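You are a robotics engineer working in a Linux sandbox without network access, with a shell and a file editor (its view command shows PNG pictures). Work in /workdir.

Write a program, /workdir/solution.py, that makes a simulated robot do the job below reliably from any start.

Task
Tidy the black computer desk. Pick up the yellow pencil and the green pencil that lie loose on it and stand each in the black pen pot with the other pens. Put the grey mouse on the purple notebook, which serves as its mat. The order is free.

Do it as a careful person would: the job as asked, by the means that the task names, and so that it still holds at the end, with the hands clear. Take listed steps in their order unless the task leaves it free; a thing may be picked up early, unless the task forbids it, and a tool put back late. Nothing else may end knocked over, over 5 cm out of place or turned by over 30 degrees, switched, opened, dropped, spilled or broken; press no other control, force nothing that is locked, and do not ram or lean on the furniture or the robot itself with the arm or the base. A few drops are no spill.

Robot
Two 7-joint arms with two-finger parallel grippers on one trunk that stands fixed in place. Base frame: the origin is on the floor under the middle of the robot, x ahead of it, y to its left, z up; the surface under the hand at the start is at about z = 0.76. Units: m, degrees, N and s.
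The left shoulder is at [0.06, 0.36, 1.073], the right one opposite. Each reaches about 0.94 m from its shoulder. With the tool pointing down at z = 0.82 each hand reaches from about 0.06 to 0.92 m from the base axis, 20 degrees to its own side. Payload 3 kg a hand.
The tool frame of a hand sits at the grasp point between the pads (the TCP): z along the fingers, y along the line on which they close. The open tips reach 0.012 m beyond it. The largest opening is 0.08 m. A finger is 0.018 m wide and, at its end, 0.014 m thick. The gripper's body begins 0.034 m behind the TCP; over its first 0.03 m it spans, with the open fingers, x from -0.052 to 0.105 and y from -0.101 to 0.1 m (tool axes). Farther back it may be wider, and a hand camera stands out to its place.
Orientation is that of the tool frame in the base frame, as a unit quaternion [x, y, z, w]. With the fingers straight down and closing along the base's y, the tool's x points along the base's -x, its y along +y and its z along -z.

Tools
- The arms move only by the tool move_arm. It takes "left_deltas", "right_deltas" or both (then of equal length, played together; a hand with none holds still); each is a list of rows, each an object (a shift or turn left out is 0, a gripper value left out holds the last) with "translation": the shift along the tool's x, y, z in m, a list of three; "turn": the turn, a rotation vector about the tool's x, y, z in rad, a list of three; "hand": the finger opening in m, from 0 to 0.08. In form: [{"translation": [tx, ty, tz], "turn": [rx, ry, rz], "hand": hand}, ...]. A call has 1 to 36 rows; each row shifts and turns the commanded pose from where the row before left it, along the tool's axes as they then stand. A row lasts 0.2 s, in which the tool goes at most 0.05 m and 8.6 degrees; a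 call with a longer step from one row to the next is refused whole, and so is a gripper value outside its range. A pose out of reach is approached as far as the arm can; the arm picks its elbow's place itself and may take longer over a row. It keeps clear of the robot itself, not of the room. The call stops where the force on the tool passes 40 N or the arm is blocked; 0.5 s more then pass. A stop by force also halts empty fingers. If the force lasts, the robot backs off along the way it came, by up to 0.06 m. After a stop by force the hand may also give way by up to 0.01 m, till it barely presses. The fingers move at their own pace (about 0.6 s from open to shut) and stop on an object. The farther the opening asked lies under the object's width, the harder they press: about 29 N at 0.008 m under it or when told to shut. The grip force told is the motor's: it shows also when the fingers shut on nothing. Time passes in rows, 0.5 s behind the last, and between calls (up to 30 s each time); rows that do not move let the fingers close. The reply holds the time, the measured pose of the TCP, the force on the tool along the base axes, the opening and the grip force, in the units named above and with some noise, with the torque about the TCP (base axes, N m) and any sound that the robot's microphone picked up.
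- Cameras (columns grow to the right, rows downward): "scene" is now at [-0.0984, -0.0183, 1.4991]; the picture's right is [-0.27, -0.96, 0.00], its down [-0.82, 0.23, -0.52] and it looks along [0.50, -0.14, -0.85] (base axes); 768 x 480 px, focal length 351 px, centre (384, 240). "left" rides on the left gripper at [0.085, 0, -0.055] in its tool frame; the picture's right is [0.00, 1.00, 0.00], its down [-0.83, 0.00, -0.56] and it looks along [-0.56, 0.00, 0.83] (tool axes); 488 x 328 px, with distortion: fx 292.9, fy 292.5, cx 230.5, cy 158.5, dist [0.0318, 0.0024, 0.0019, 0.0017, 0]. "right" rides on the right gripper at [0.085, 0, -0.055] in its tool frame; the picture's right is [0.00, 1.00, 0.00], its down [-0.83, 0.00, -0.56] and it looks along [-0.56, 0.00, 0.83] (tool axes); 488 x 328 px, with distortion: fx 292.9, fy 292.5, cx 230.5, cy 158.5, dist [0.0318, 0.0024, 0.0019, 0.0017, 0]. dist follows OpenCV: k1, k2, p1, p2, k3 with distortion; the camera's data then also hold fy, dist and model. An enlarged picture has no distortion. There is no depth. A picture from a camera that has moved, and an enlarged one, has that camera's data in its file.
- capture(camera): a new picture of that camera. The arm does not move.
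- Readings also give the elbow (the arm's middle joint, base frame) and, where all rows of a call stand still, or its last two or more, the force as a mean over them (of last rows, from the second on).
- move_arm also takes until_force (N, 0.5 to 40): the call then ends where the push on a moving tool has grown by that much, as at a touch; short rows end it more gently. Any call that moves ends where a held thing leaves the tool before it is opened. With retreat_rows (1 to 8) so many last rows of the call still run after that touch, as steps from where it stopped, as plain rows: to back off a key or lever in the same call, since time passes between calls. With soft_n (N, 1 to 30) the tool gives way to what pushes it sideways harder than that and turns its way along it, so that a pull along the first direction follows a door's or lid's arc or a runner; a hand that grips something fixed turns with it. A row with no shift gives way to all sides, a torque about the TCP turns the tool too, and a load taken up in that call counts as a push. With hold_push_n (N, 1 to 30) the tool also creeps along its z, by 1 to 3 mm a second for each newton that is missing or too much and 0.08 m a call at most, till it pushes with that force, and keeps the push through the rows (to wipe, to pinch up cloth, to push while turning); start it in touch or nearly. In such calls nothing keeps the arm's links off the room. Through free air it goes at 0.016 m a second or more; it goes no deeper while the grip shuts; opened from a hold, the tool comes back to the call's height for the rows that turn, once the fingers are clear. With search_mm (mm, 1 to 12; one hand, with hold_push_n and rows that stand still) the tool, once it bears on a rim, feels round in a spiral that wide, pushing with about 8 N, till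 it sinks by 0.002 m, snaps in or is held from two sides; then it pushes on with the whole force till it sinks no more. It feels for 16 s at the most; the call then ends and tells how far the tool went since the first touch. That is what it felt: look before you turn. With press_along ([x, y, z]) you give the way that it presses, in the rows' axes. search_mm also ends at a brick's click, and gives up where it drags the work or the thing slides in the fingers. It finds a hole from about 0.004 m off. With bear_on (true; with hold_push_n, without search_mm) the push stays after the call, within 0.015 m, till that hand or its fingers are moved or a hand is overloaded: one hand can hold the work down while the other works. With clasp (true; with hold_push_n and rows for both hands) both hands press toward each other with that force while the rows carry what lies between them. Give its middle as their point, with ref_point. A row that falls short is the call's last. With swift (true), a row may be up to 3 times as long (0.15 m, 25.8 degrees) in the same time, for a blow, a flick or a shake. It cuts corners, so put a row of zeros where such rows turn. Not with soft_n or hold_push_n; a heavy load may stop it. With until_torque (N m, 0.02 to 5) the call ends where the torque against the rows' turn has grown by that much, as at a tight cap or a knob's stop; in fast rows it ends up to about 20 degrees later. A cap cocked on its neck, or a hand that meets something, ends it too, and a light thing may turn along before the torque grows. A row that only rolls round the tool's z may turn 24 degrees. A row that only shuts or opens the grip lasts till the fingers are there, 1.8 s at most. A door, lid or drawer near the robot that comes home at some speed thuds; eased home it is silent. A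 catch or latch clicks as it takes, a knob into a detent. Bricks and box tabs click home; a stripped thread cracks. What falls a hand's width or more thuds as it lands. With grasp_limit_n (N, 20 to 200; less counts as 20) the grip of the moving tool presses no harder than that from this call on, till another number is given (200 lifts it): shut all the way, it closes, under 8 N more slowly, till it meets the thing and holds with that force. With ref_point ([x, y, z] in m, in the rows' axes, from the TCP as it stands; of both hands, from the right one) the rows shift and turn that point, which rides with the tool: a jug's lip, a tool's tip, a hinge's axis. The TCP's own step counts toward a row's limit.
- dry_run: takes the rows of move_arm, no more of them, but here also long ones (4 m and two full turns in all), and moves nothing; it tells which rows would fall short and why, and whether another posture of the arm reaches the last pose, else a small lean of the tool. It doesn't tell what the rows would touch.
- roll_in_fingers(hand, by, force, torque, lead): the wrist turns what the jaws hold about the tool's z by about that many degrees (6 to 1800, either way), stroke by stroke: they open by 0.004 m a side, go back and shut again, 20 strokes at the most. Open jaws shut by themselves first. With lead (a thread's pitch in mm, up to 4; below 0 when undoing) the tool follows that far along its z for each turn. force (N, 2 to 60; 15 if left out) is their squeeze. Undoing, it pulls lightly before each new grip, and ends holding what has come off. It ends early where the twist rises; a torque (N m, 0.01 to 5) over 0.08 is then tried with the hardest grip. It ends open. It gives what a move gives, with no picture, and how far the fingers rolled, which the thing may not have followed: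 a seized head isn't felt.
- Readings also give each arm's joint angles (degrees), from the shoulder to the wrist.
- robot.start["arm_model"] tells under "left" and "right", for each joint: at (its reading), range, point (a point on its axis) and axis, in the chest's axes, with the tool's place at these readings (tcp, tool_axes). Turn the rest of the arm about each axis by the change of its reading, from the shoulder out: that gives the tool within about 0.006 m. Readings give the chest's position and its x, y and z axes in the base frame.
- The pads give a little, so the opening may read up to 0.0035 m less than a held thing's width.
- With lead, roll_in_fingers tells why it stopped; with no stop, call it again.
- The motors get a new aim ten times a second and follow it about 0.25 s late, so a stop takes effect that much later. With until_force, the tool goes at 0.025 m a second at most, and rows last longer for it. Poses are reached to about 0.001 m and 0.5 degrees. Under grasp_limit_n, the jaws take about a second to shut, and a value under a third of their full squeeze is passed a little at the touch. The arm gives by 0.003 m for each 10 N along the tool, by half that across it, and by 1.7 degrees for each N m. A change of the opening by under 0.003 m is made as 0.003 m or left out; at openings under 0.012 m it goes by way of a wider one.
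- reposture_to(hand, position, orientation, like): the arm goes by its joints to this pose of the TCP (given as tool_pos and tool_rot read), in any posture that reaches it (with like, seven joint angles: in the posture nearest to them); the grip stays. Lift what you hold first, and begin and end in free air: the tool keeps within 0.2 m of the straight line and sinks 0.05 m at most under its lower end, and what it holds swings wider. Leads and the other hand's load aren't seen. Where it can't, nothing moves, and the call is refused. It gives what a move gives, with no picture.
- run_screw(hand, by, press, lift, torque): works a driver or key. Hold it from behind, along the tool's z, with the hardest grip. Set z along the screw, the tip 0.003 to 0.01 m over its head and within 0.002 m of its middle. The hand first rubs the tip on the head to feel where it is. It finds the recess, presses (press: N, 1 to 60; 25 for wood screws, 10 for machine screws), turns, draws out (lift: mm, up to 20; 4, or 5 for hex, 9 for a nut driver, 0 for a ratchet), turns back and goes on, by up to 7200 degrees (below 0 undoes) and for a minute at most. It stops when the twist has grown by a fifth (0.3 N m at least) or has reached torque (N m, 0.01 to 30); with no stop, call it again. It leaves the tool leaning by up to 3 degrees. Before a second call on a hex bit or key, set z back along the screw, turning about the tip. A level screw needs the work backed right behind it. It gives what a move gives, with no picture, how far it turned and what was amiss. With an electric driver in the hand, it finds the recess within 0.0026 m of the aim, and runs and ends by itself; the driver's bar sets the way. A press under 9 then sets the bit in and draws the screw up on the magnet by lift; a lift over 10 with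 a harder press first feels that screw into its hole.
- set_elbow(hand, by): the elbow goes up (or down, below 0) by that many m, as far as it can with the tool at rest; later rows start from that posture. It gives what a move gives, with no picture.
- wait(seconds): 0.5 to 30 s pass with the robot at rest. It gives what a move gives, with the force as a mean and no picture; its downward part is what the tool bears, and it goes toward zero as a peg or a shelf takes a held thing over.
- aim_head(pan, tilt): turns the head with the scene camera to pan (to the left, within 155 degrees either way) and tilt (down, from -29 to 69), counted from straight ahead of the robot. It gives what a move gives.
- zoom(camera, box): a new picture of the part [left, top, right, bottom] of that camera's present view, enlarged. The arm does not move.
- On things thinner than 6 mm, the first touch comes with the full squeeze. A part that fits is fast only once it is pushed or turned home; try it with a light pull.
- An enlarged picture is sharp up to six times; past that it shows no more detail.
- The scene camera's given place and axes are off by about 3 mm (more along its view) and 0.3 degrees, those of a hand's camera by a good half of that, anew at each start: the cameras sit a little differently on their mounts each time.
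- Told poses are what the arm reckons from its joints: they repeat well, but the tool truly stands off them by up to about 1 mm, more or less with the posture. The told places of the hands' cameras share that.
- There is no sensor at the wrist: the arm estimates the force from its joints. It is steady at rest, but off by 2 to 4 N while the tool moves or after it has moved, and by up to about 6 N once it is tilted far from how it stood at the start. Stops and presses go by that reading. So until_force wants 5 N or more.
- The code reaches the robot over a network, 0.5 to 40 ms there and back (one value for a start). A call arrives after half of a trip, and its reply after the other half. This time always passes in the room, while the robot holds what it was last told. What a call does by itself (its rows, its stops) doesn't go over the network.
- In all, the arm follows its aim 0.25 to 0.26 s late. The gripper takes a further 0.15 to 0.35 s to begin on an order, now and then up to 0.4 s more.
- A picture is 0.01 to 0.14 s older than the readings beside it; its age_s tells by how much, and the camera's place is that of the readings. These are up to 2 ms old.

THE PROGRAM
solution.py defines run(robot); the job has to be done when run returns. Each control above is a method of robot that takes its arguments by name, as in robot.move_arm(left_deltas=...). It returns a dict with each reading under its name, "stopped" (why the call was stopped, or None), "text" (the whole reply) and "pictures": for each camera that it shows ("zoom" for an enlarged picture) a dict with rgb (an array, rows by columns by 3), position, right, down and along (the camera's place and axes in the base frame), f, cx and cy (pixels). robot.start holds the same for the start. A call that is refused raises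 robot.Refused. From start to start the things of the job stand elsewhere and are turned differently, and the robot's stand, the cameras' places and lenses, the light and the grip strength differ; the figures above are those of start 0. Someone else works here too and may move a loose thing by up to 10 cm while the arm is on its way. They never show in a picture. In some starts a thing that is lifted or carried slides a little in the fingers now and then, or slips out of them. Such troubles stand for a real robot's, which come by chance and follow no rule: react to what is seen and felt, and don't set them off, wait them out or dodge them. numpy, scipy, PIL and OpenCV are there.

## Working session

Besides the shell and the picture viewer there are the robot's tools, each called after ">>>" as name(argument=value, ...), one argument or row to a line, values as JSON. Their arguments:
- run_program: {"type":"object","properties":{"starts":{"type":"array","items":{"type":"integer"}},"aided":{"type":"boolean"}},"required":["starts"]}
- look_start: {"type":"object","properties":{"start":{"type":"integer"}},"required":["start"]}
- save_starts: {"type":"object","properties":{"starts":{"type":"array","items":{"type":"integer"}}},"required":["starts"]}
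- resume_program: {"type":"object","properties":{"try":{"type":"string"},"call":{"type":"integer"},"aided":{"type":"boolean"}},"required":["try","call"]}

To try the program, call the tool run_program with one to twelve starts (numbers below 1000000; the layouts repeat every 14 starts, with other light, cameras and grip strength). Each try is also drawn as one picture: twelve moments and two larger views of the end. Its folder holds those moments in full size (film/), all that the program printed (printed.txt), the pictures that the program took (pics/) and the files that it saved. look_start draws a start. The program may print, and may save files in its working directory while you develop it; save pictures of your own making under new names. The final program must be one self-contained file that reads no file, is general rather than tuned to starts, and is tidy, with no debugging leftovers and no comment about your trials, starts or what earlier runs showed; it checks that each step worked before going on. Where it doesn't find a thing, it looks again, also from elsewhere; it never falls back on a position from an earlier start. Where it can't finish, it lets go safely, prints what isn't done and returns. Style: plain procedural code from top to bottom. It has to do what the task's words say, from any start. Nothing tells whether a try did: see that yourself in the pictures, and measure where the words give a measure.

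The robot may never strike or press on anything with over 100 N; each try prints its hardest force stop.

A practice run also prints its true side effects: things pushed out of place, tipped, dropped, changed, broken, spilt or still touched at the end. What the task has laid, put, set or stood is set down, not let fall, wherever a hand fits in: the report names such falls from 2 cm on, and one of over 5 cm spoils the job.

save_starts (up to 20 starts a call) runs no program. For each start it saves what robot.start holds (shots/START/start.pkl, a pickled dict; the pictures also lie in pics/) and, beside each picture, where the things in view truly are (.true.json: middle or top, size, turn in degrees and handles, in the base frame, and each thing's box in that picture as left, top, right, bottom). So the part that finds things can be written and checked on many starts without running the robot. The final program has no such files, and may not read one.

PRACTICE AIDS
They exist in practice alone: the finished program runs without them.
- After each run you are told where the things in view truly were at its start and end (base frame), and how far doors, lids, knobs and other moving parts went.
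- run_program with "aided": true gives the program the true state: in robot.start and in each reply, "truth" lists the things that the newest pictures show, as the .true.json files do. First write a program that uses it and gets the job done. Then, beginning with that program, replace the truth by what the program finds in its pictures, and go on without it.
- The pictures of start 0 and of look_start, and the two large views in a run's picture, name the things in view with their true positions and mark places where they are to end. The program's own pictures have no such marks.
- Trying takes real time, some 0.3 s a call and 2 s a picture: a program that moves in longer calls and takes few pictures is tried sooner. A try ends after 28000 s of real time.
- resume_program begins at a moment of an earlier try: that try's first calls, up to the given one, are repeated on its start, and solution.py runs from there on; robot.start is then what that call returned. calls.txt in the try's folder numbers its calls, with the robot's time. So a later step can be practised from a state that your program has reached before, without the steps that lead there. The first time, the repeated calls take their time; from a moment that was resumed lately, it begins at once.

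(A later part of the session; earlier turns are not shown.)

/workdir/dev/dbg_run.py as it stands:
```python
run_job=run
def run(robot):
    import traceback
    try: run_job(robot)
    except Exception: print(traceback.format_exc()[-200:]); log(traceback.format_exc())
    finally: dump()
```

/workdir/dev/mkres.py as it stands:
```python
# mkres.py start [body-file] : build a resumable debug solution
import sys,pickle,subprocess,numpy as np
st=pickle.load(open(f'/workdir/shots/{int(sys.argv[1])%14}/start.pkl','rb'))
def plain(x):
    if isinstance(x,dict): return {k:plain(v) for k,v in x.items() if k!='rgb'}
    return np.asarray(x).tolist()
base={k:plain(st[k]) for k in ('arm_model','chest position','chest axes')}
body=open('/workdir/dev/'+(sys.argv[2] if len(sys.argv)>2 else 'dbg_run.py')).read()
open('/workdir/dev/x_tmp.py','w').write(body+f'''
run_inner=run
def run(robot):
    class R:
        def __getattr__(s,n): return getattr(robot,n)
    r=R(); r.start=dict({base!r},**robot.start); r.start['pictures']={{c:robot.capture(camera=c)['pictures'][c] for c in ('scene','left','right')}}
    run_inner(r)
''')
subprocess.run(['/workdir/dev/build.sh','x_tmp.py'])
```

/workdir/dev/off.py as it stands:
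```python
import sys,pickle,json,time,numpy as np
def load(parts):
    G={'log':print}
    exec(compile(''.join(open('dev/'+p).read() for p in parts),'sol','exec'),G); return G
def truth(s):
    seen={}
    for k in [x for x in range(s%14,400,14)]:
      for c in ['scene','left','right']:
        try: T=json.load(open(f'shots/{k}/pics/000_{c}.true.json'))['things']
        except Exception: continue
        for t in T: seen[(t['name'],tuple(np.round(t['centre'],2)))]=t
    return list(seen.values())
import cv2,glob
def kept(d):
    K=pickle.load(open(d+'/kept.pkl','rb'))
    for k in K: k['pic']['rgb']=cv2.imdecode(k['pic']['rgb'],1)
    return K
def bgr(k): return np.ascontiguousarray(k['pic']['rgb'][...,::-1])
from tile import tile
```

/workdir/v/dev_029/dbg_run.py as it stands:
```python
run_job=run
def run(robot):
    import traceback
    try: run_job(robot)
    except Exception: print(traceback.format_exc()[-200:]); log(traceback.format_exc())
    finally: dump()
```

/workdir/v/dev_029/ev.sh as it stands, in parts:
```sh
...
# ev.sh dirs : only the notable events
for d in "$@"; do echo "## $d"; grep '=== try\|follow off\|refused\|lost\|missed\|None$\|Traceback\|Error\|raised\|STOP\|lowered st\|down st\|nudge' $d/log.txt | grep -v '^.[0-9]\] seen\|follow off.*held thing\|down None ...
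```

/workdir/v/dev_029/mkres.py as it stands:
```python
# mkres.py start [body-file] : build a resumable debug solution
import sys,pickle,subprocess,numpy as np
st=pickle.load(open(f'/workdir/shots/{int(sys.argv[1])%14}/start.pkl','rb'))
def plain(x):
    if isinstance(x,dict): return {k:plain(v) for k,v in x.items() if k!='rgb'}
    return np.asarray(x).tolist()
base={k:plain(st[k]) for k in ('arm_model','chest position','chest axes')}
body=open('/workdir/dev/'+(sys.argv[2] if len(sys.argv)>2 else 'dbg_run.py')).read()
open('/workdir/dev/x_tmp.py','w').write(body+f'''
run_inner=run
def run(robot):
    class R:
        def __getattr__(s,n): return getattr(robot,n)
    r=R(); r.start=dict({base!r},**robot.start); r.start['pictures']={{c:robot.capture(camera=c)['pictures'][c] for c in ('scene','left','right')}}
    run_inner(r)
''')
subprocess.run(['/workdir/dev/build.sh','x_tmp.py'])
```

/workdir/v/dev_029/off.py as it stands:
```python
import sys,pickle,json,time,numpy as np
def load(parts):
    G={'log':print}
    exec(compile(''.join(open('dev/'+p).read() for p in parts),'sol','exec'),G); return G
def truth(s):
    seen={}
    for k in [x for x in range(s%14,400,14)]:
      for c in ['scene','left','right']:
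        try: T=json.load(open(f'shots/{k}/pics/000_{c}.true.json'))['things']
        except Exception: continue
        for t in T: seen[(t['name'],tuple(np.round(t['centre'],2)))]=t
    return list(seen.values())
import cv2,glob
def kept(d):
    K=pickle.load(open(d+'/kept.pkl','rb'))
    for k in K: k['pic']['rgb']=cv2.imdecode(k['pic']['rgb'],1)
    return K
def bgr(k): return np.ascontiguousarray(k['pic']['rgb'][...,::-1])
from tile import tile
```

>>> run_program(
  starts=[104,84],
  aided=true,
)

```text
start 104: the program ran to its end; ended at 394 s after 272 calls; force stops 0; side effects: none; picture: runs/035_start104/film.png
truly, at the start (base frame, m): pencil middle [0.325, -0.132, 0.764], turned -90.0 degrees; pen pot middle [0.559, -0.228, 0.809], turned 76.0 degrees; pencil middle [0.509, 0.214, 0.764], turned -137.0 degrees; computer mouse middle [0.561, -0.432, 0.779], turned -150.0 degrees; notebook middle [0.756, 0.2, 0.766], turned -46.0 degrees; pen middle [0.586, -0.219, 0.835], turned -164.0 degrees; pen middle [0.532, -0.235, 0.835], turned 12.0 degrees; pen middle [0.567, -0.201, 0.835], turned -102.0 degrees; marker pen middle [0.553, -0.244, 0.831], turned -177.0 degrees
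truly, at the end (base frame, m): pencil middle [0.541, -0.203, 0.849], turned -73.0 degrees; pen pot middle [0.559, -0.228, 0.809], turned 76.0 degrees; pencil middle [0.536, -0.207, 0.849], turned -67.0 degrees; computer mouse middle [0.757, 0.199, 0.792], turned -67.0 degrees; notebook middle [0.756, 0.2, 0.766], turned -46.0 degrees
All done.

start 84: the program ran to its end; ended at 421 s after 295 calls; force stops 0; side effects: none; picture: runs/035_start84/film.png
truly, at the start (base frame, m): pencil middle [0.339, 0.008, 0.764], turned 87.0 degrees; pen pot middle [0.559, -0.318, 0.809], turned 8.0 degrees; pencil middle [0.575, 0.171, 0.764], turned -78.0 degrees; computer mouse middle [0.406, -0.498, 0.779], turned -103.0 degrees; notebook middle [0.747, 0.091, 0.766], turned -97.0 degrees; pen middle [0.542, -0.296, 0.835], turned -48.0 degrees; pen middle [0.549, -0.327, 0.824], turned -22.0 degrees; marker pen middle [0.545, -0.313, 0.832], turned -114.0 degrees; pen middle [0.558, -0.298, 0.83], turned -41.0 degrees; keyboard middle [0.43, -0.056, 0.773], turned -90.0 degrees
truly, at the end (base frame, m): pencil middle [0.565, -0.298, 0.839], turned -86.0 degrees; pen pot middle [0.559, -0.318, 0.809], turned 8.0 degrees; pencil middle [0.563, -0.345, 0.844], turned -121.0 degrees; computer mouse middle [0.744, 0.088, 0.792], turned 104.0 degrees; notebook middle [0.747, 0.091, 0.766], turned -97.0 degrees
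All done.
```

```bash
cd /workdir; grep -h 'desk\|screen\|keyboard.*err' runs/035_*/log.txt | cut -c1-100;  awk '/try mouse/{f=1} f' runs/035_start104/log.txt | grep -v 'pic \|path' | sed 's/np.float64//g' | cut -c1-220 | head -40
```

```text
[4] desk [ 0.669 -0.244  0.005] 0.85
[9] desk [ 0.669 -0.243  0.003] 0.88
[14] seen keyboard [ 0.439 -0.085  0.76 ] 0.81 err [ 9 -3] yaw 0 tilt 0
[14] seen keyboard [ 0.43 -0.08  0.76] 0.87 err [0 2] yaw 0 tilt 0
[14] screen [ 0.66  -0.238  0.76 ]
[3] desk [ 0.655 -0.241 -0.009] 0.91
[8] desk [ 0.655 -0.241 -0.01 ] 0.9
[13] seen keyboard [ 0.428 -0.058  0.76 ] 0.84 err [-2 -2] yaw -1 tilt 0
[13] seen keyboard [ 0.431 -0.056  0.76 ] 1.0 err [1 0] yaw 0 tilt 0
[13] screen [ 0.658 -0.239  0.76 ]
[253] === try mouse
[257] mouse plan [(100, 'left', (4.4)), ((12.8), 'right', (4.4))] 4.4 left
[277] seen mouse [ 0.562 -0.432  0.76 ] 1.15 err [1 0] yaw -1 tilt 0
[285] mouse there 0.49
[288] down [-0.  1. -0.]
[290] shut 0.0623 32.8
[324] touch 6 stopped in row 22 (right hand): the force on the tool changed by as much as was asked; the commanded pose now lies on the row's li [1.  0.5 3.6] [-0.8, 0.6, -0.4]
[327] === try mouse
[336] mouse plan [((1.1), 'left', (0.8)), ((5.8), 'right', (4.1))] 5.4 left
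[354] notebook fit 0.78 None
[354] seen notebook [0.755 0.2   0.76 ] 0.78 err [-1  0] yaw 0 tilt 0
[357] seen mouse [0.581 0.1   0.76 ] 1.17 err [-1  2] yaw -0 tilt 0
[363] mouse there 0.55
[366] down [ 0.  1. -1.]
[368] shut 0.0628 33.1
[379] notebook fit 0.52 0.34
[379] inhand mouse true [-12.5  -1.1  -2.3] model [-3.  -0.6 -4.6] w 0.0628 tilt 0 z [0.803, 0.841]
[379] seen notebook [0.755 0.2   0.76 ] 0.78 err [-1  0] yaw 0 tilt 0
[385] touch 6 stopped in row 21 (left hand): the force on the tool changed by as much as was asked; the commanded pose now lies on the row's lin [0.2 0.4 3.1] [1.6, -2.1, 0.3]
[389] seen mouse [0.756 0.201 0.773] 1.14 err [-1  2] yaw 3 tilt 0
[389] notebook fit 0.73 None
[389] seen notebook [0.756 0.2   0.76 ] 0.73 err [0 0] yaw -0 tilt 0
```

```bash
cd /workdir; (cat dev/dbg_run.py; echo 'PENCILS=()') > dev/x_mouse.py; python3 dev/mkres.py 104 x_mouse.py; awk '$2>316 && $2<327' runs/034_start104/calls.txt
```

```text
1995 ../solution.py
223 316.9 s reposture_to
224 317.9 s reposture_to
225 317.9 s capture
226 319.8 s reposture_to
227 320.9 s reposture_to
228 321.9 s reposture_to
229 323.1 s reposture_to
230 324.0 s reposture_to
231 325.1 s reposture_to
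```

```bash
cd /workdir; ls; ls dev; wc -l solution.py dev/p*.py
```

```text
__pycache__
dev
mont.py
pics
runs
shots
solution.py
start0
tab.py
v
base.py
build.sh
cam.py
dbg.py
dbg_run.py
ed.py
ev.sh
kin.py
lg.sh
mkres.py
off.py
p0_head.py
p1_kin.py
p2_move.py
p3_see.py
p4_find.py
p4b_pot.py
p5_look.py
p6_survey.py
p6b_carry.py
p7_pencil.py
p8_mouse.py
p9_run.py
pens.py
plan.py
show.py
sim.py
t1.py
t10.py
t11.py
t12.py
t13.py
t14.py
t15.py
t16.py
t17.py
t18.py
t19.py
t2.py
t20.py
t21.py
t22.py
t23.py
t24.py
t25.py
t26.py
t27.py
t28.py
t29.py
t3.py
t30.py
t31.py
t32.py
t33.py
t34.py
t35.py
t35b.py
t36.py
t37.py
t38.py
t39.py
t4.py
t40.py
t41.py
t42.py
t43.py
t44.py
t45.py
t46.py
t47.py
t48.py
t49.py
t5.py
t50.py
t51.py
t52.py
t53.py
t54.py
t55.py
t56.py
t57.py
t58.py
t59.py
t6.py
t60.py
t61.py
t62.py
t63.py
t7.py
t8.py
t9.py
tile.py
unused.py
x_collect.py
x_grip.py
x_mouse.py
x_one.py
x_tmp.py
  1995 solution.py
   134 dev/p0_head.py
   326 dev/p1_kin.py
   134 dev/p2_move.py
   120 dev/p3_see.py
   320 dev/p4_find.py
    93 dev/p4b_pot.py
   101 dev/p5_look.py
   170 dev/p6_survey.py
    78 dev/p6b_carry.py
   279 dev/p7_pencil.py
   173 dev/p8_mouse.py
    21 dev/p9_run.py
    10 dev/pens.py
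    21 dev/plan.py
  3975 total
```

>>> resume_program(
  try="034_start104",
  call=225,
  aided=true,
)

```text
start 104: the program ran to its end; ended at 698 s after 311 calls; force stops 0; side effects: none; picture: runs/036_start104/film.png
truly, at the start (base frame, m): pencil middle [0.325, -0.132, 0.764], turned -90.0 degrees; pen pot middle [0.559, -0.228, 0.809], turned 76.0 degrees; pencil middle [0.509, 0.214, 0.764], turned -137.0 degrees; computer mouse middle [0.561, -0.432, 0.779], turned -150.0 degrees; notebook middle [0.756, 0.2, 0.766], turned -46.0 degrees; pen middle [0.586, -0.219, 0.835], turned -164.0 degrees; pen middle [0.532, -0.235, 0.835], turned 12.0 degrees; pen middle [0.567, -0.201, 0.835], turned -102.0 degrees; marker pen middle [0.553, -0.244, 0.831], turned -177.0 degrees
truly, at the end (base frame, m): pencil middle [0.55, -0.215, 0.835], turned -55.0 degrees; pen pot middle [0.559, -0.228, 0.809], turned 76.0 degrees; pencil middle [0.534, -0.225, 0.85], turned 54.0 degrees; computer mouse middle [0.687, -0.424, 0.779], turned -107.0 degrees; notebook middle [0.756, 0.2, 0.766], turned -46.0 degrees
Not done: the mouse is not on the notebook.
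```

```bash
cd /workdir; ls runs/036_start104 runs/036_start104/pics | head -80; cat runs/036_start104/log.txt | cut -c1-220 | head -150
```

```text
runs/036_start104:
calls.txt
film
film.png
kept.pkl
log.txt
pics
printed.txt
solution.py

runs/036_start104/pics:
260_right.json
260_right.png
261_scene.json
261_scene.png
262_left.json
262_left.png
263_right.json
263_right.png
266_scene.json
266_scene.png
270_scene.json
270_scene.png
271_zoom.json
271_zoom.png
272_zoom.json
272_zoom.png
274_right.json
274_right.png
288_left.json
288_left.png
307_right.json
307_right.png
338_right.json
338_right.png
341_right.json
341_right.png
347_right.json
347_right.png
352_right.json
352_right.png
357_right.json
357_right.png
362_right.json
362_right.png
366_left.json
366_left.png
375_right.json
375_right.png
377_right.json
377_right.png
383_right.json
383_right.png
389_right.json
389_right.png
394_right.json
394_right.png
400_right.json
400_right.png
403_left.json
403_left.png
413_right.json
413_right.png
415_right.json
415_right.png
421_right.json
421_right.png
426_right.json
426_right.png
431_right.json
431_right.png
437_right.json
437_right.png
440_left.json
440_left.png
449_right.json
449_right.png
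451_right.json
451_right.png
458_right.json
[322] pic 0 scene 
[322] desk [ 0.669 -0.243  0.005] 0.88
[322] path right [(np.float64(0.5), 0, 2)]
[328] pic 1 scene 
[328] desk [ 0.669 -0.243  0.001] 0.88
[328] seen keyboard [ 0.439 -0.084  0.76 ] 0.82 
[328] notebook fit 0.64 None
[328] seen notebook [0.753 0.189 0.76 ] 0.64 err [ -3 -11] yaw -1 tilt 0
[328] seen mouse [ 0.656 -0.447  0.76 ] 0.79 err [ 7 -3] yaw -2 tilt 0
[328] pic 2 scene 
[328] ring [ 0.564  -0.2306  0.76  ] 0.61 0.3
[328] seen pot [ 0.564 -0.229  0.76 ] 0 err [ 5 -1] yaw -76 tilt 0
[328] pic 3 scene 
[328] path right [(np.float64(1.4), 0, 1)]
[332] pic 4 right 
[332] seen keyboard [ 0.439 -0.084  0.76 ] 0.82 err [ 8 -2] yaw 0 tilt 0
[332] seen keyboard [ 0.432 -0.078  0.76 ] 0.78 err [1 4] yaw 0 tilt 0
[332] screen [ 0.661 -0.237  0.76 ]
[332] === try mouse
[332] path right [(np.float64(0.3), 0, 1)]
[334] draw out 100 left
[339] path left [(np.float64(8.4), 0, 10)]
[352] pic 5 left 
[352] seen mouse [ 0.648 -0.443  0.76 ] 0.95 err [-1  1] yaw -1 tilt 0
[352] === try mouse
[352] path left [(np.float64(5.2), 0, 10)]
[366] draw out 13.086558837621402 right
[371] path right [(np.float64(4.2), 0, 6)]
[378] pic 6 right 
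[378] seen mouse [ 0.651 -0.445  0.76 ] 0.93 err [ 2 -1] yaw -1 tilt 0
[378] path right [(np.float64(18.7), 0, 9)]
[399] pinch [-0.  0.  1.] 0.0 [-0.036 -0.     0.03 ] [[-0.76, 0.36, 0.55], [0.44, 0.9, 0.02], [-0.48, 0.26, -0.84]] [-0.12   0.     0.003]
[404] === try mouse
[404] path right [(np.float64(4.3), 0, 6)]
[412] draw out 14.629279430627593 right
[416] path right [(np.float64(4.2), 0, 6)]
[423] pic 7 right 
[423] seen mouse None
[423] path right [(np.float64(2.1), 0, 1)]
[425] pic 8 right 
[425] seen mouse None
[425] path right [(np.float64(3.9), 0, 5)]
[432] pic 9 right 
[432] seen mouse None
[432] path right [(np.float64(4.9), 0, 4)]
[436] pic 10 right 
[436] seen mouse None
[436] path right [(np.float64(1.9), 0, 4)]
[441] pic 11 right 
[441] seen mouse None
[441] path right [(np.float64(2.3), 0, 4)]
[445] pic 12 right 
[445] seen mouse None
[445] path right [(np.float64(0.3), 0, 1)]
[448] path left [(np.float64(1.4), 0, 1)]
[450] pic 13 left 
[450] seen mouse None
[450] === try mouse
[450] path left [(np.float64(0.2), 0, 1)]
[454] draw out 14.729724977734493 right
[458] path right [(np.float64(4.2), 0, 6)]
[464] pic 14 right 
[464] seen mouse None
[464] path right [(np.float64(2.1), 0, 1)]
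[466] pic 15 right 
[466] seen mouse None
[466] path right [(np.float64(3.9), 0, 5)]
[473] pic 16 right 
[473] seen mouse None
[473] path right [(np.float64(5.0), 0, 4)]
[477] pic 17 right 
[477] seen mouse None
[477] path right [(np.float64(1.9), 0, 4)]
[482] pic 18 right 
[482] seen mouse None
[482] path right [(np.float64(2.3), 0, 5)]
[488] pic 19 right 
[488] seen mouse None
[488] path right [(np.float64(0.3), 0, 1)]
[490] path left [(np.float64(1.4), 0, 1)]
[492] pic 20 left 
[492] seen mouse None
[492] === try mouse
[492] path left [(np.float64(0.2), 0, 1)]
[495] draw out 14.96747850518545 right
[499] path right [(np.float64(4.1), 0, 6)]
[505] pic 21 right 
[505] seen mouse None
[505] path right [(np.float64(2.1), 0, 1)]
[507] pic 22 right 
[507] seen mouse None
[507] path right [(np.float64(3.9), 0, 5)]
[514] pic 23 right 
[514] seen mouse None
[514] path right [(np.float64(5.0), 0, 4)]
[518] pic 24 right 
[518] seen mouse None
[518] path right [(np.float64(1.9), 0, 4)]
[523] pic 25 right 
[523] seen mouse None
[523] path right [(np.float64(2.3), 0, 4)]
[528] pic 26 right 
[528] seen mouse None
[528] path right [(np.float64(0.2), 0, 1)]
[531] path left [(np.float64(1.4), 0, 1)]
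[533] pic 27 left 
[533] seen mouse None
[533] === try mouse
[533] path left [(np.float64(0.2), 0, 1)]
[536] draw out 15.04300166546772 right
[540] path right [(np.float64(4.2), 0, 6)]
[547] pic 28 right 
[547] seen mouse None
[547] path right [(np.float64(2.1), 0, 1)]
[549] pic 29 right 
[549] seen mouse None
[549] path right [(np.float64(3.9), 0, 5)]
[555] pic 30 right 
[555] seen mouse None
[555] path right [(np.float64(4.9), 0, 4)]
[560] pic 31 right 
[560] seen mouse None
[560] path right [(np.float64(1.9), 0, 4)]
[564] pic 32 right 
[564] seen mouse None
[564] path right [(np.float64(2.4), 0, 4)]
[570] pic 33 right 
[570] seen mouse None
[570] path right [(np.float64(0.3), 0, 1)]
[572] path left [(np.float64(1.4), 0, 1)]
[575] pic 34 left 
[575] seen mouse None
[575] === try mouse
[575] path left [(np.float64(0.2), 0, 1)]
[577] draw out 15.570400724730284 right
[581] path right [(np.float64(4.2), 0, 6)]
[588] pic 35 right 
[588] seen mouse None
[588] path right [(np.float64(2.1), 0, 1)]
[590] pic 36 right 
[590] seen mouse None
[590] path right [(np.float64(3.7), 0, 4)]
[595] pic 37 right 
[595] seen mouse None
[595] path right [(np.float64(5.0), 0, 4)]
[600] pic 38 right 
[600] seen mouse None
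[600] path right [(np.float64(1.9), 0, 4)]
[604] pic 39 right 
[604] seen mouse None
```

```bash
cd /workdir; cat dev/p8_mouse.py
```

```text
# ---------------------------------------------------------------- the mouse

def mouse_grasps(grips=FIRM_GRIPS, onward=0):
    """Chains for grasps across the mouse, each with a further cost for the way on from it."""
    mouse = world["mouse"]
    yaw, along, tilt, lean = (grid(*grips) * [np.pi / 180, 1, np.pi / 180, np.pi / 180]).T
    rotations = turn(UP, mouse["yaw"] + yaw) @ turn([1, 0, 0], lean) @ turn([0, 1, 0], tilt) @ np.diag([-1.0, 1.0, -1.0])
    places = out_of(mouse, np.c_[along, 0 * along, 0.017 + 0.003 * np.abs(tilt) + 0.045 * np.abs(lean)])
    chains = stack(places, rotations, None, [0.05 * UP - 0.06 * rotations[..., 2], -0.06 * rotations[..., 2]])[:2]
    points = hand_points(WIDE_OPEN)
    body = placed(places, rotations, points[points[:, 2] < -0.03])
    gap = np.minimum(hand_gap(*chains, points, ("mouse",)).min(1), body[..., 2].min(1) - mouse["at"][2] - 0.005)
    fits = hand_distance(places, rotations, WIDE_OPEN, out_of(mouse, mouse_shell())).min(1) > 0.002
    costs = 2 * np.abs(tilt) + 60 * np.abs(along + 0.012) + 5 * np.abs(np.sin(yaw)) + 8 * np.abs(lean)
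    return *chains, np.where(fits & (gap > -0.002), costs + 5 * shortfall(gap, 0.015) + onward, np.inf)


def mouse_load(side, place, rotation):
    """The load that a hand has once it shuts on the mouse at this pose."""
    mouse = world["mouse"]
    return {"name": "mouse", "side": side, "width": SIZE["mouse"][1], "up": rotation[2],
            "points": (out_of(mouse, mouse_shell()[::2]) - place) @ rotation,
            "foot": (mouse["at"] - place) @ rotation, "axes": rotation.T @ turn(UP, mouse["yaw"])}


def pick_mouse(robot, side, onward):
    """Pick the mouse up, after a last look from close by. Returns the load, or None."""
    set_fingers(robot, side, WIDE_OPEN)
    doubted = []
    for _ in range(4):
        if not locate(robot, side, "mouse"):
            return None
        places, rotations, _ = chains = mouse_grasps(onward=onward)
        grasp = go_to(robot, side, chains, skip=("mouse",))
        if grasp is None:
            return None
        place, rotation = places[grasp, -1], rotations[grasp, -1]
        glide(robot, side, [(places[grasp, 1], rotation)], 0.015)
        if mouse_still_there(capture(robot, side)) or any(norm(middle_of("mouse") - at) < 0.008 for at in doubted):
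            glide(robot, side, [(place, rotation)], 0.005, until_force=8)
            log("down", (1000 * (tool(side)[0] - place)).round())  #DBG
            if norm(tool(side)[0] - place) < 0.008:
                load = mouse_load(side, *tool(side))
                return load if take_up(robot, side, load, WIDE_OPEN) else None
        doubted.append(middle_of("mouse"))
        glide(robot, side, [(places[grasp, 1], rotation), (places[grasp, 0], rotation)])
    return None


def drawings(side):
    """Chains that pinch whatever the fingers can get of the mouse, and draw it over the desk into the open."""
    mouse, skip = world["mouse"], ("mouse",)
    shifts, shares = disc(0.16, 0.02), np.linspace(0.25, 1, 4)[:, None]
    passing = out_of(mouse, mouse_shell()) + (shares * shifts[:, None])[:, :, None]
    ends = mouse["at"] + shifts
    costs = 20 * shortfall(thing_gap(ends + 0.1 * UP, skip), 0.13) + 5 * shortfall(thing_gap(passing, skip).min((1, 2)), 0.008)
    costs += 10 * norm(shifts) + reach_cost(side, ends) + 100 * ~on_desk(passing[:, -1], -0.015).all(1)
    places, rotations, grips = mouse_grasps(ANY_GRIPS)
    grip, way = grid(np.argsort(grips)[:150], np.argsort(costs)[:16]).T
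    places = np.concatenate([places[grip], places[grip, -1:] + shares * shifts[way, None] + 0.003 * UP], 1)
    rotations = np.repeat(rotations[grip, :1], places.shape[1], 1)
    gap = hand_gap(places[:, 3:], rotations[:, 3:], hand_points(WIDE_OPEN), skip).min(1)
    costs = grips[grip] + costs[way] + 3 * shortfall(gap, 0.015) + rng.uniform(0, 1, len(grips))[grip]
    return places, rotations, np.where(gap > 0, costs, np.inf)


def draw_out(robot):
    """Draw the mouse out from where no firm grip fits round it."""
    cost, side = min((least_cost(side, drawings(side), ("mouse", "other arm")), side) for side in SIDES)
    log("draw out", cost, side)  #DBG
    set_fingers(robot, side, WIDE_OPEN)
    if not locate(robot, side, "mouse"):
        return
    places, rotations, _ = chains = drawings(side)
    way = go_to(robot, side, chains, skip=("mouse",))
    if way is None:
        return
    (above, before, place), end, rotation = places[way, :3], places[way, -1], rotations[way, 0]
    if not glide(robot, side, [(before, rotation)], 0.005, until_force=8):
        glide(robot, side, [(place, rotation)], 0.005, until_force=8)
        load = mouse_load(side, *tool(side))
        set_fingers(robot, side, 0)
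        log("pinch", (1000 * (tool(side)[0] - place)).round(), now[side + "_width"], into(world["mouse"], place).round(3), rotation.round(2).tolist(), (end - place).round(3))  #DBG
        if holds(side, load):
            shift(robot, side, end - place, 0.005, until_force=12)
            inhand(load); log("drawn", (1000 * (tool(side)[0] - end)).round(), now[side + "_force"])  #DBG
            note_left(load)
        set_fingers(robot, side, WIDE_OPEN)
        shift(robot, side, before - place, 0.01)
    shift(robot, side, above - before, 0.01)


def margins(poses):
    """How far the mouse lies inside the notebook's edges, at these poses in the notebook's frame."""
    return -box_distance(posed(poses, mouse_shell())[..., :2], SIZE["notebook"][:2] / 2).max(-1)


def on_notebook(load):
    """Placings that leave the mouse wholly on the notebook, best in its middle."""
    notebook = world["notebook"]
    poses = grid(np.linspace(-0.06, 0.06, 7), np.linspace(-0.036, 0.036, 5), np.arange(18) * np.pi / 9)
    poses = poses[margins(poses) > 0.006]
    feet = out_of(notebook, np.c_[poses[:, :2], np.full(len(poses), SIZE["notebook"][2])])
    costs = 50 * norm(poses[:, :2]) + 3 * shortfall(margins(poses), 0.04) + 20 * shortfall(margins(poses), 0.012)
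    return placings(load, feet, notebook["yaw"] + poses[:, 2], costs, ("notebook",))


def put_on_notebook(robot, load):
    """Carry the mouse over the notebook, see that this is still there, and set the mouse down. Returns whether it did."""
    for _ in range(3):
        if go_to(robot, load["side"], on_notebook(load), load, ("mouse", "notebook")) is None:
            break
        before = world["notebook"]
        pictures = capture(robot, load["side"], load), enlarge(robot, "scene", surroundings(before["at"], 0.24), load)
        world["notebook"] = find_notebook(*pictures, guess=before)
        inhand(load); seen("notebook", world["notebook"])  #DBG
        if world["notebook"] is before:
            set_down(robot, load)
            return True
    return False


def mouse_plan(surcharge):
    """The arm to take the mouse up, each grasp's further cost, the cost of a second trip, and the best arm for that."""
    places, rotations, _ = chains = mouse_grasps()
    skip = ("mouse", "other arm")
    _, along, tilt, _ = grid(*FIRM_GRIPS).T
    ends = [on_notebook(mouse_load(None, place, rotation)) for place, rotation in zip(places[:, -1], rotations[:, -1])]
    puts = {side: [postures_for(side, end, skip + ("notebook",))[:40] for end in ends] for side in SIDES}
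    trip = surcharge + 6 * np.radians(tilt) ** 2 + 60 * np.abs(along - along[0])
    relay, finisher = min((np.min(trip + [ways[0][0] if ways else 100 for ways in puts[side]]), side) for side in SIDES)
    plans = []
    for side in SIDES:
        onward = np.full(len(places), float(relay))
        for _, grasp, q in postures_for(side, chains, skip)[::-1]:
            onward[grasp] = min([relay] + [cost + np.abs(goal - q).max() / 80 for cost, _, goal in puts[side][grasp]])
        plans.append((least_cost(side, mouse_grasps(onward=onward), skip), side, onward))
    log("mouse plan", [(round(p[0], 1), p[1], p[2].min().round(1)) for p in plans], round(relay, 1), finisher)  #DBG
    return *min(plans)[1:], relay, finisher


def tidy_mouse(robot, tries):
    """One try at putting the mouse on the notebook or, the more readily in early tries, within easier reach of it."""
    if not all(thing in world or search(robot, thing) for thing in ("mouse", "notebook")):
        return
    rest_both(robot)
    if not any(postures_for(side, mouse_grasps(), ("mouse", "other arm")) for side in SIDES):
        draw_out(robot)
        return
    side, onward, relay, finisher = mouse_plan(4 + tries)
    if onward.min() < relay and not locate(robot, side, "notebook"):
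        return
    load = pick_mouse(robot, side, onward)
    if not load:
        return
    if least_cost(side, on_notebook(load), ("mouse", "notebook")) < relay + 2 and put_on_notebook(robot, load):
        picture = locate(robot, side, "mouse")
        if picture and (notice(picture, "notebook") or locate(robot, side, "notebook")):
            world["mouse"] = (find_mouse(picture) or world["mouse"]) | {"checked": True}
    elif holds(side, load):
        lay_aside(robot, load, finisher, "notebook")
    else:
        note_left(load)


def on_mat():
    """Whether the mouse has been seen lying wholly on the notebook."""
    if not world.get("mouse", {}).get("checked"):
        return False
    mouse, notebook = world["mouse"], world["notebook"]
    return margins(np.r_[into(notebook, mouse["at"])[:2], mouse["yaw"] - notebook["yaw"]]) > 0.002
```

```bash
cd /workdir; cat runs/036_start104/calls.txt | sed -n 215,330p | cut -c1-200 | head -110; cat dev/show.py
```

```text
215 307.6 s capture
216 309.4 s reposture_to
217 310.3 s reposture_to
218 311.2 s reposture_to
219 312.2 s reposture_to
220 312.2 s capture
221 314.9 s reposture_to
222 316.0 s reposture_to
223 316.9 s reposture_to
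224 317.9 s reposture_to
225 317.9 s capture
226 317.9 s capture
227 317.9 s capture
228 318.0 s capture
229 318.7 s move_arm
230 321.5 s move_arm
231 321.6 s capture
232 324.9 s reposture_to
233 326.8 s reposture_to
234 327.8 s aim_head
235 327.8 s capture
236 329.3 s zoom
237 329.6 s zoom
238 332.4 s reposture_to
239 332.4 s capture
240 334.2 s reposture_to
241 338.8 s move_arm
242 340.5 s reposture_to
243 342.3 s reposture_to
244 343.3 s reposture_to
245 344.3 s reposture_to
246 345.4 s reposture_to
247 346.5 s reposture_to
248 347.7 s reposture_to
249 349.0 s reposture_to
250 350.2 s reposture_to
251 351.7 s reposture_to
252 351.7 s capture
253 355.5 s reposture_to
254 357.4 s reposture_to
255 358.6 s reposture_to
256 359.6 s reposture_to
257 360.8 s reposture_to
258 361.8 s reposture_to
259 362.8 s reposture_to
260 363.8 s reposture_to
261 365.0 s reposture_to
262 366.1 s reposture_to
263 370.8 s move_arm
264 372.3 s reposture_to
265 373.3 s reposture_to
266 374.3 s reposture_to
267 375.3 s reposture_to
268 376.5 s reposture_to
269 377.5 s reposture_to
270 377.5 s capture
271 381.2 s reposture_to
272 382.4 s reposture_to
273 383.4 s reposture_to
274 384.5 s reposture_to
275 385.9 s reposture_to
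276 387.0 s reposture_to
277 388.2 s reposture_to
278 389.5 s reposture_to
279 390.9 s reposture_to
280 393.6 s move_arm
281 396.7 s move_arm
282 398.7 s move_arm
283 400.4 s move_arm
284 402.1 s move_arm
285 403.8 s move_arm
286 405.7 s reposture_to
287 407.3 s reposture_to
288 408.8 s reposture_to
289 410.0 s reposture_to
290 411.3 s reposture_to
291 412.5 s reposture_to
292 416.4 s move_arm
293 417.9 s reposture_to
294 418.9 s reposture_to
295 419.9 s reposture_to
296 420.9 s reposture_to
297 421.9 s reposture_to
298 422.9 s reposture_to
299 422.9 s capture
300 425.3 s reposture_to
301 425.3 s capture
302 427.5 s reposture_to
303 428.5 s reposture_to
304 429.5 s reposture_to
305 430.6 s reposture_to
306 431.7 s reposture_to
307 431.7 s capture
308 433.4 s reposture_to
309 434.3 s reposture_to
310 435.2 s reposture_to
311 436.1 s reposture_to
312 436.1 s capture
313 438.0 s reposture_to
314 438.9 s reposture_to
315 439.8 s reposture_to
316 440.8 s reposture_to
317 440.8 s capture
318 442.5 s reposture_to
319 443.5 s reposture_to
320 444.4 s reposture_to
321 445.3 s reposture_to
322 445.3 s capture
323 447.7 s reposture_to
324 450.5 s reposture_to
# show.py rundir cols scale i j k ...  -> v/show.png
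from off import *
K=kept(sys.argv[1]); ims=[]
for i in sys.argv[4:]:
    im=bgr(K[int(i)]); cv2.putText(im,'%s %s t=%.0f'%(i,K[int(i)]['camera'],K[int(i)]['now']['time']),(3,14),0,0.5,(0,255,255),1)
    ims.append(cv2.resize(im,(int(im.shape[1]*328/im.shape[0]),328),interpolation=cv2.INTER_AREA))
tile(ims,int(sys.argv[2]),'v/show.png',float(sys.argv[3]))
```

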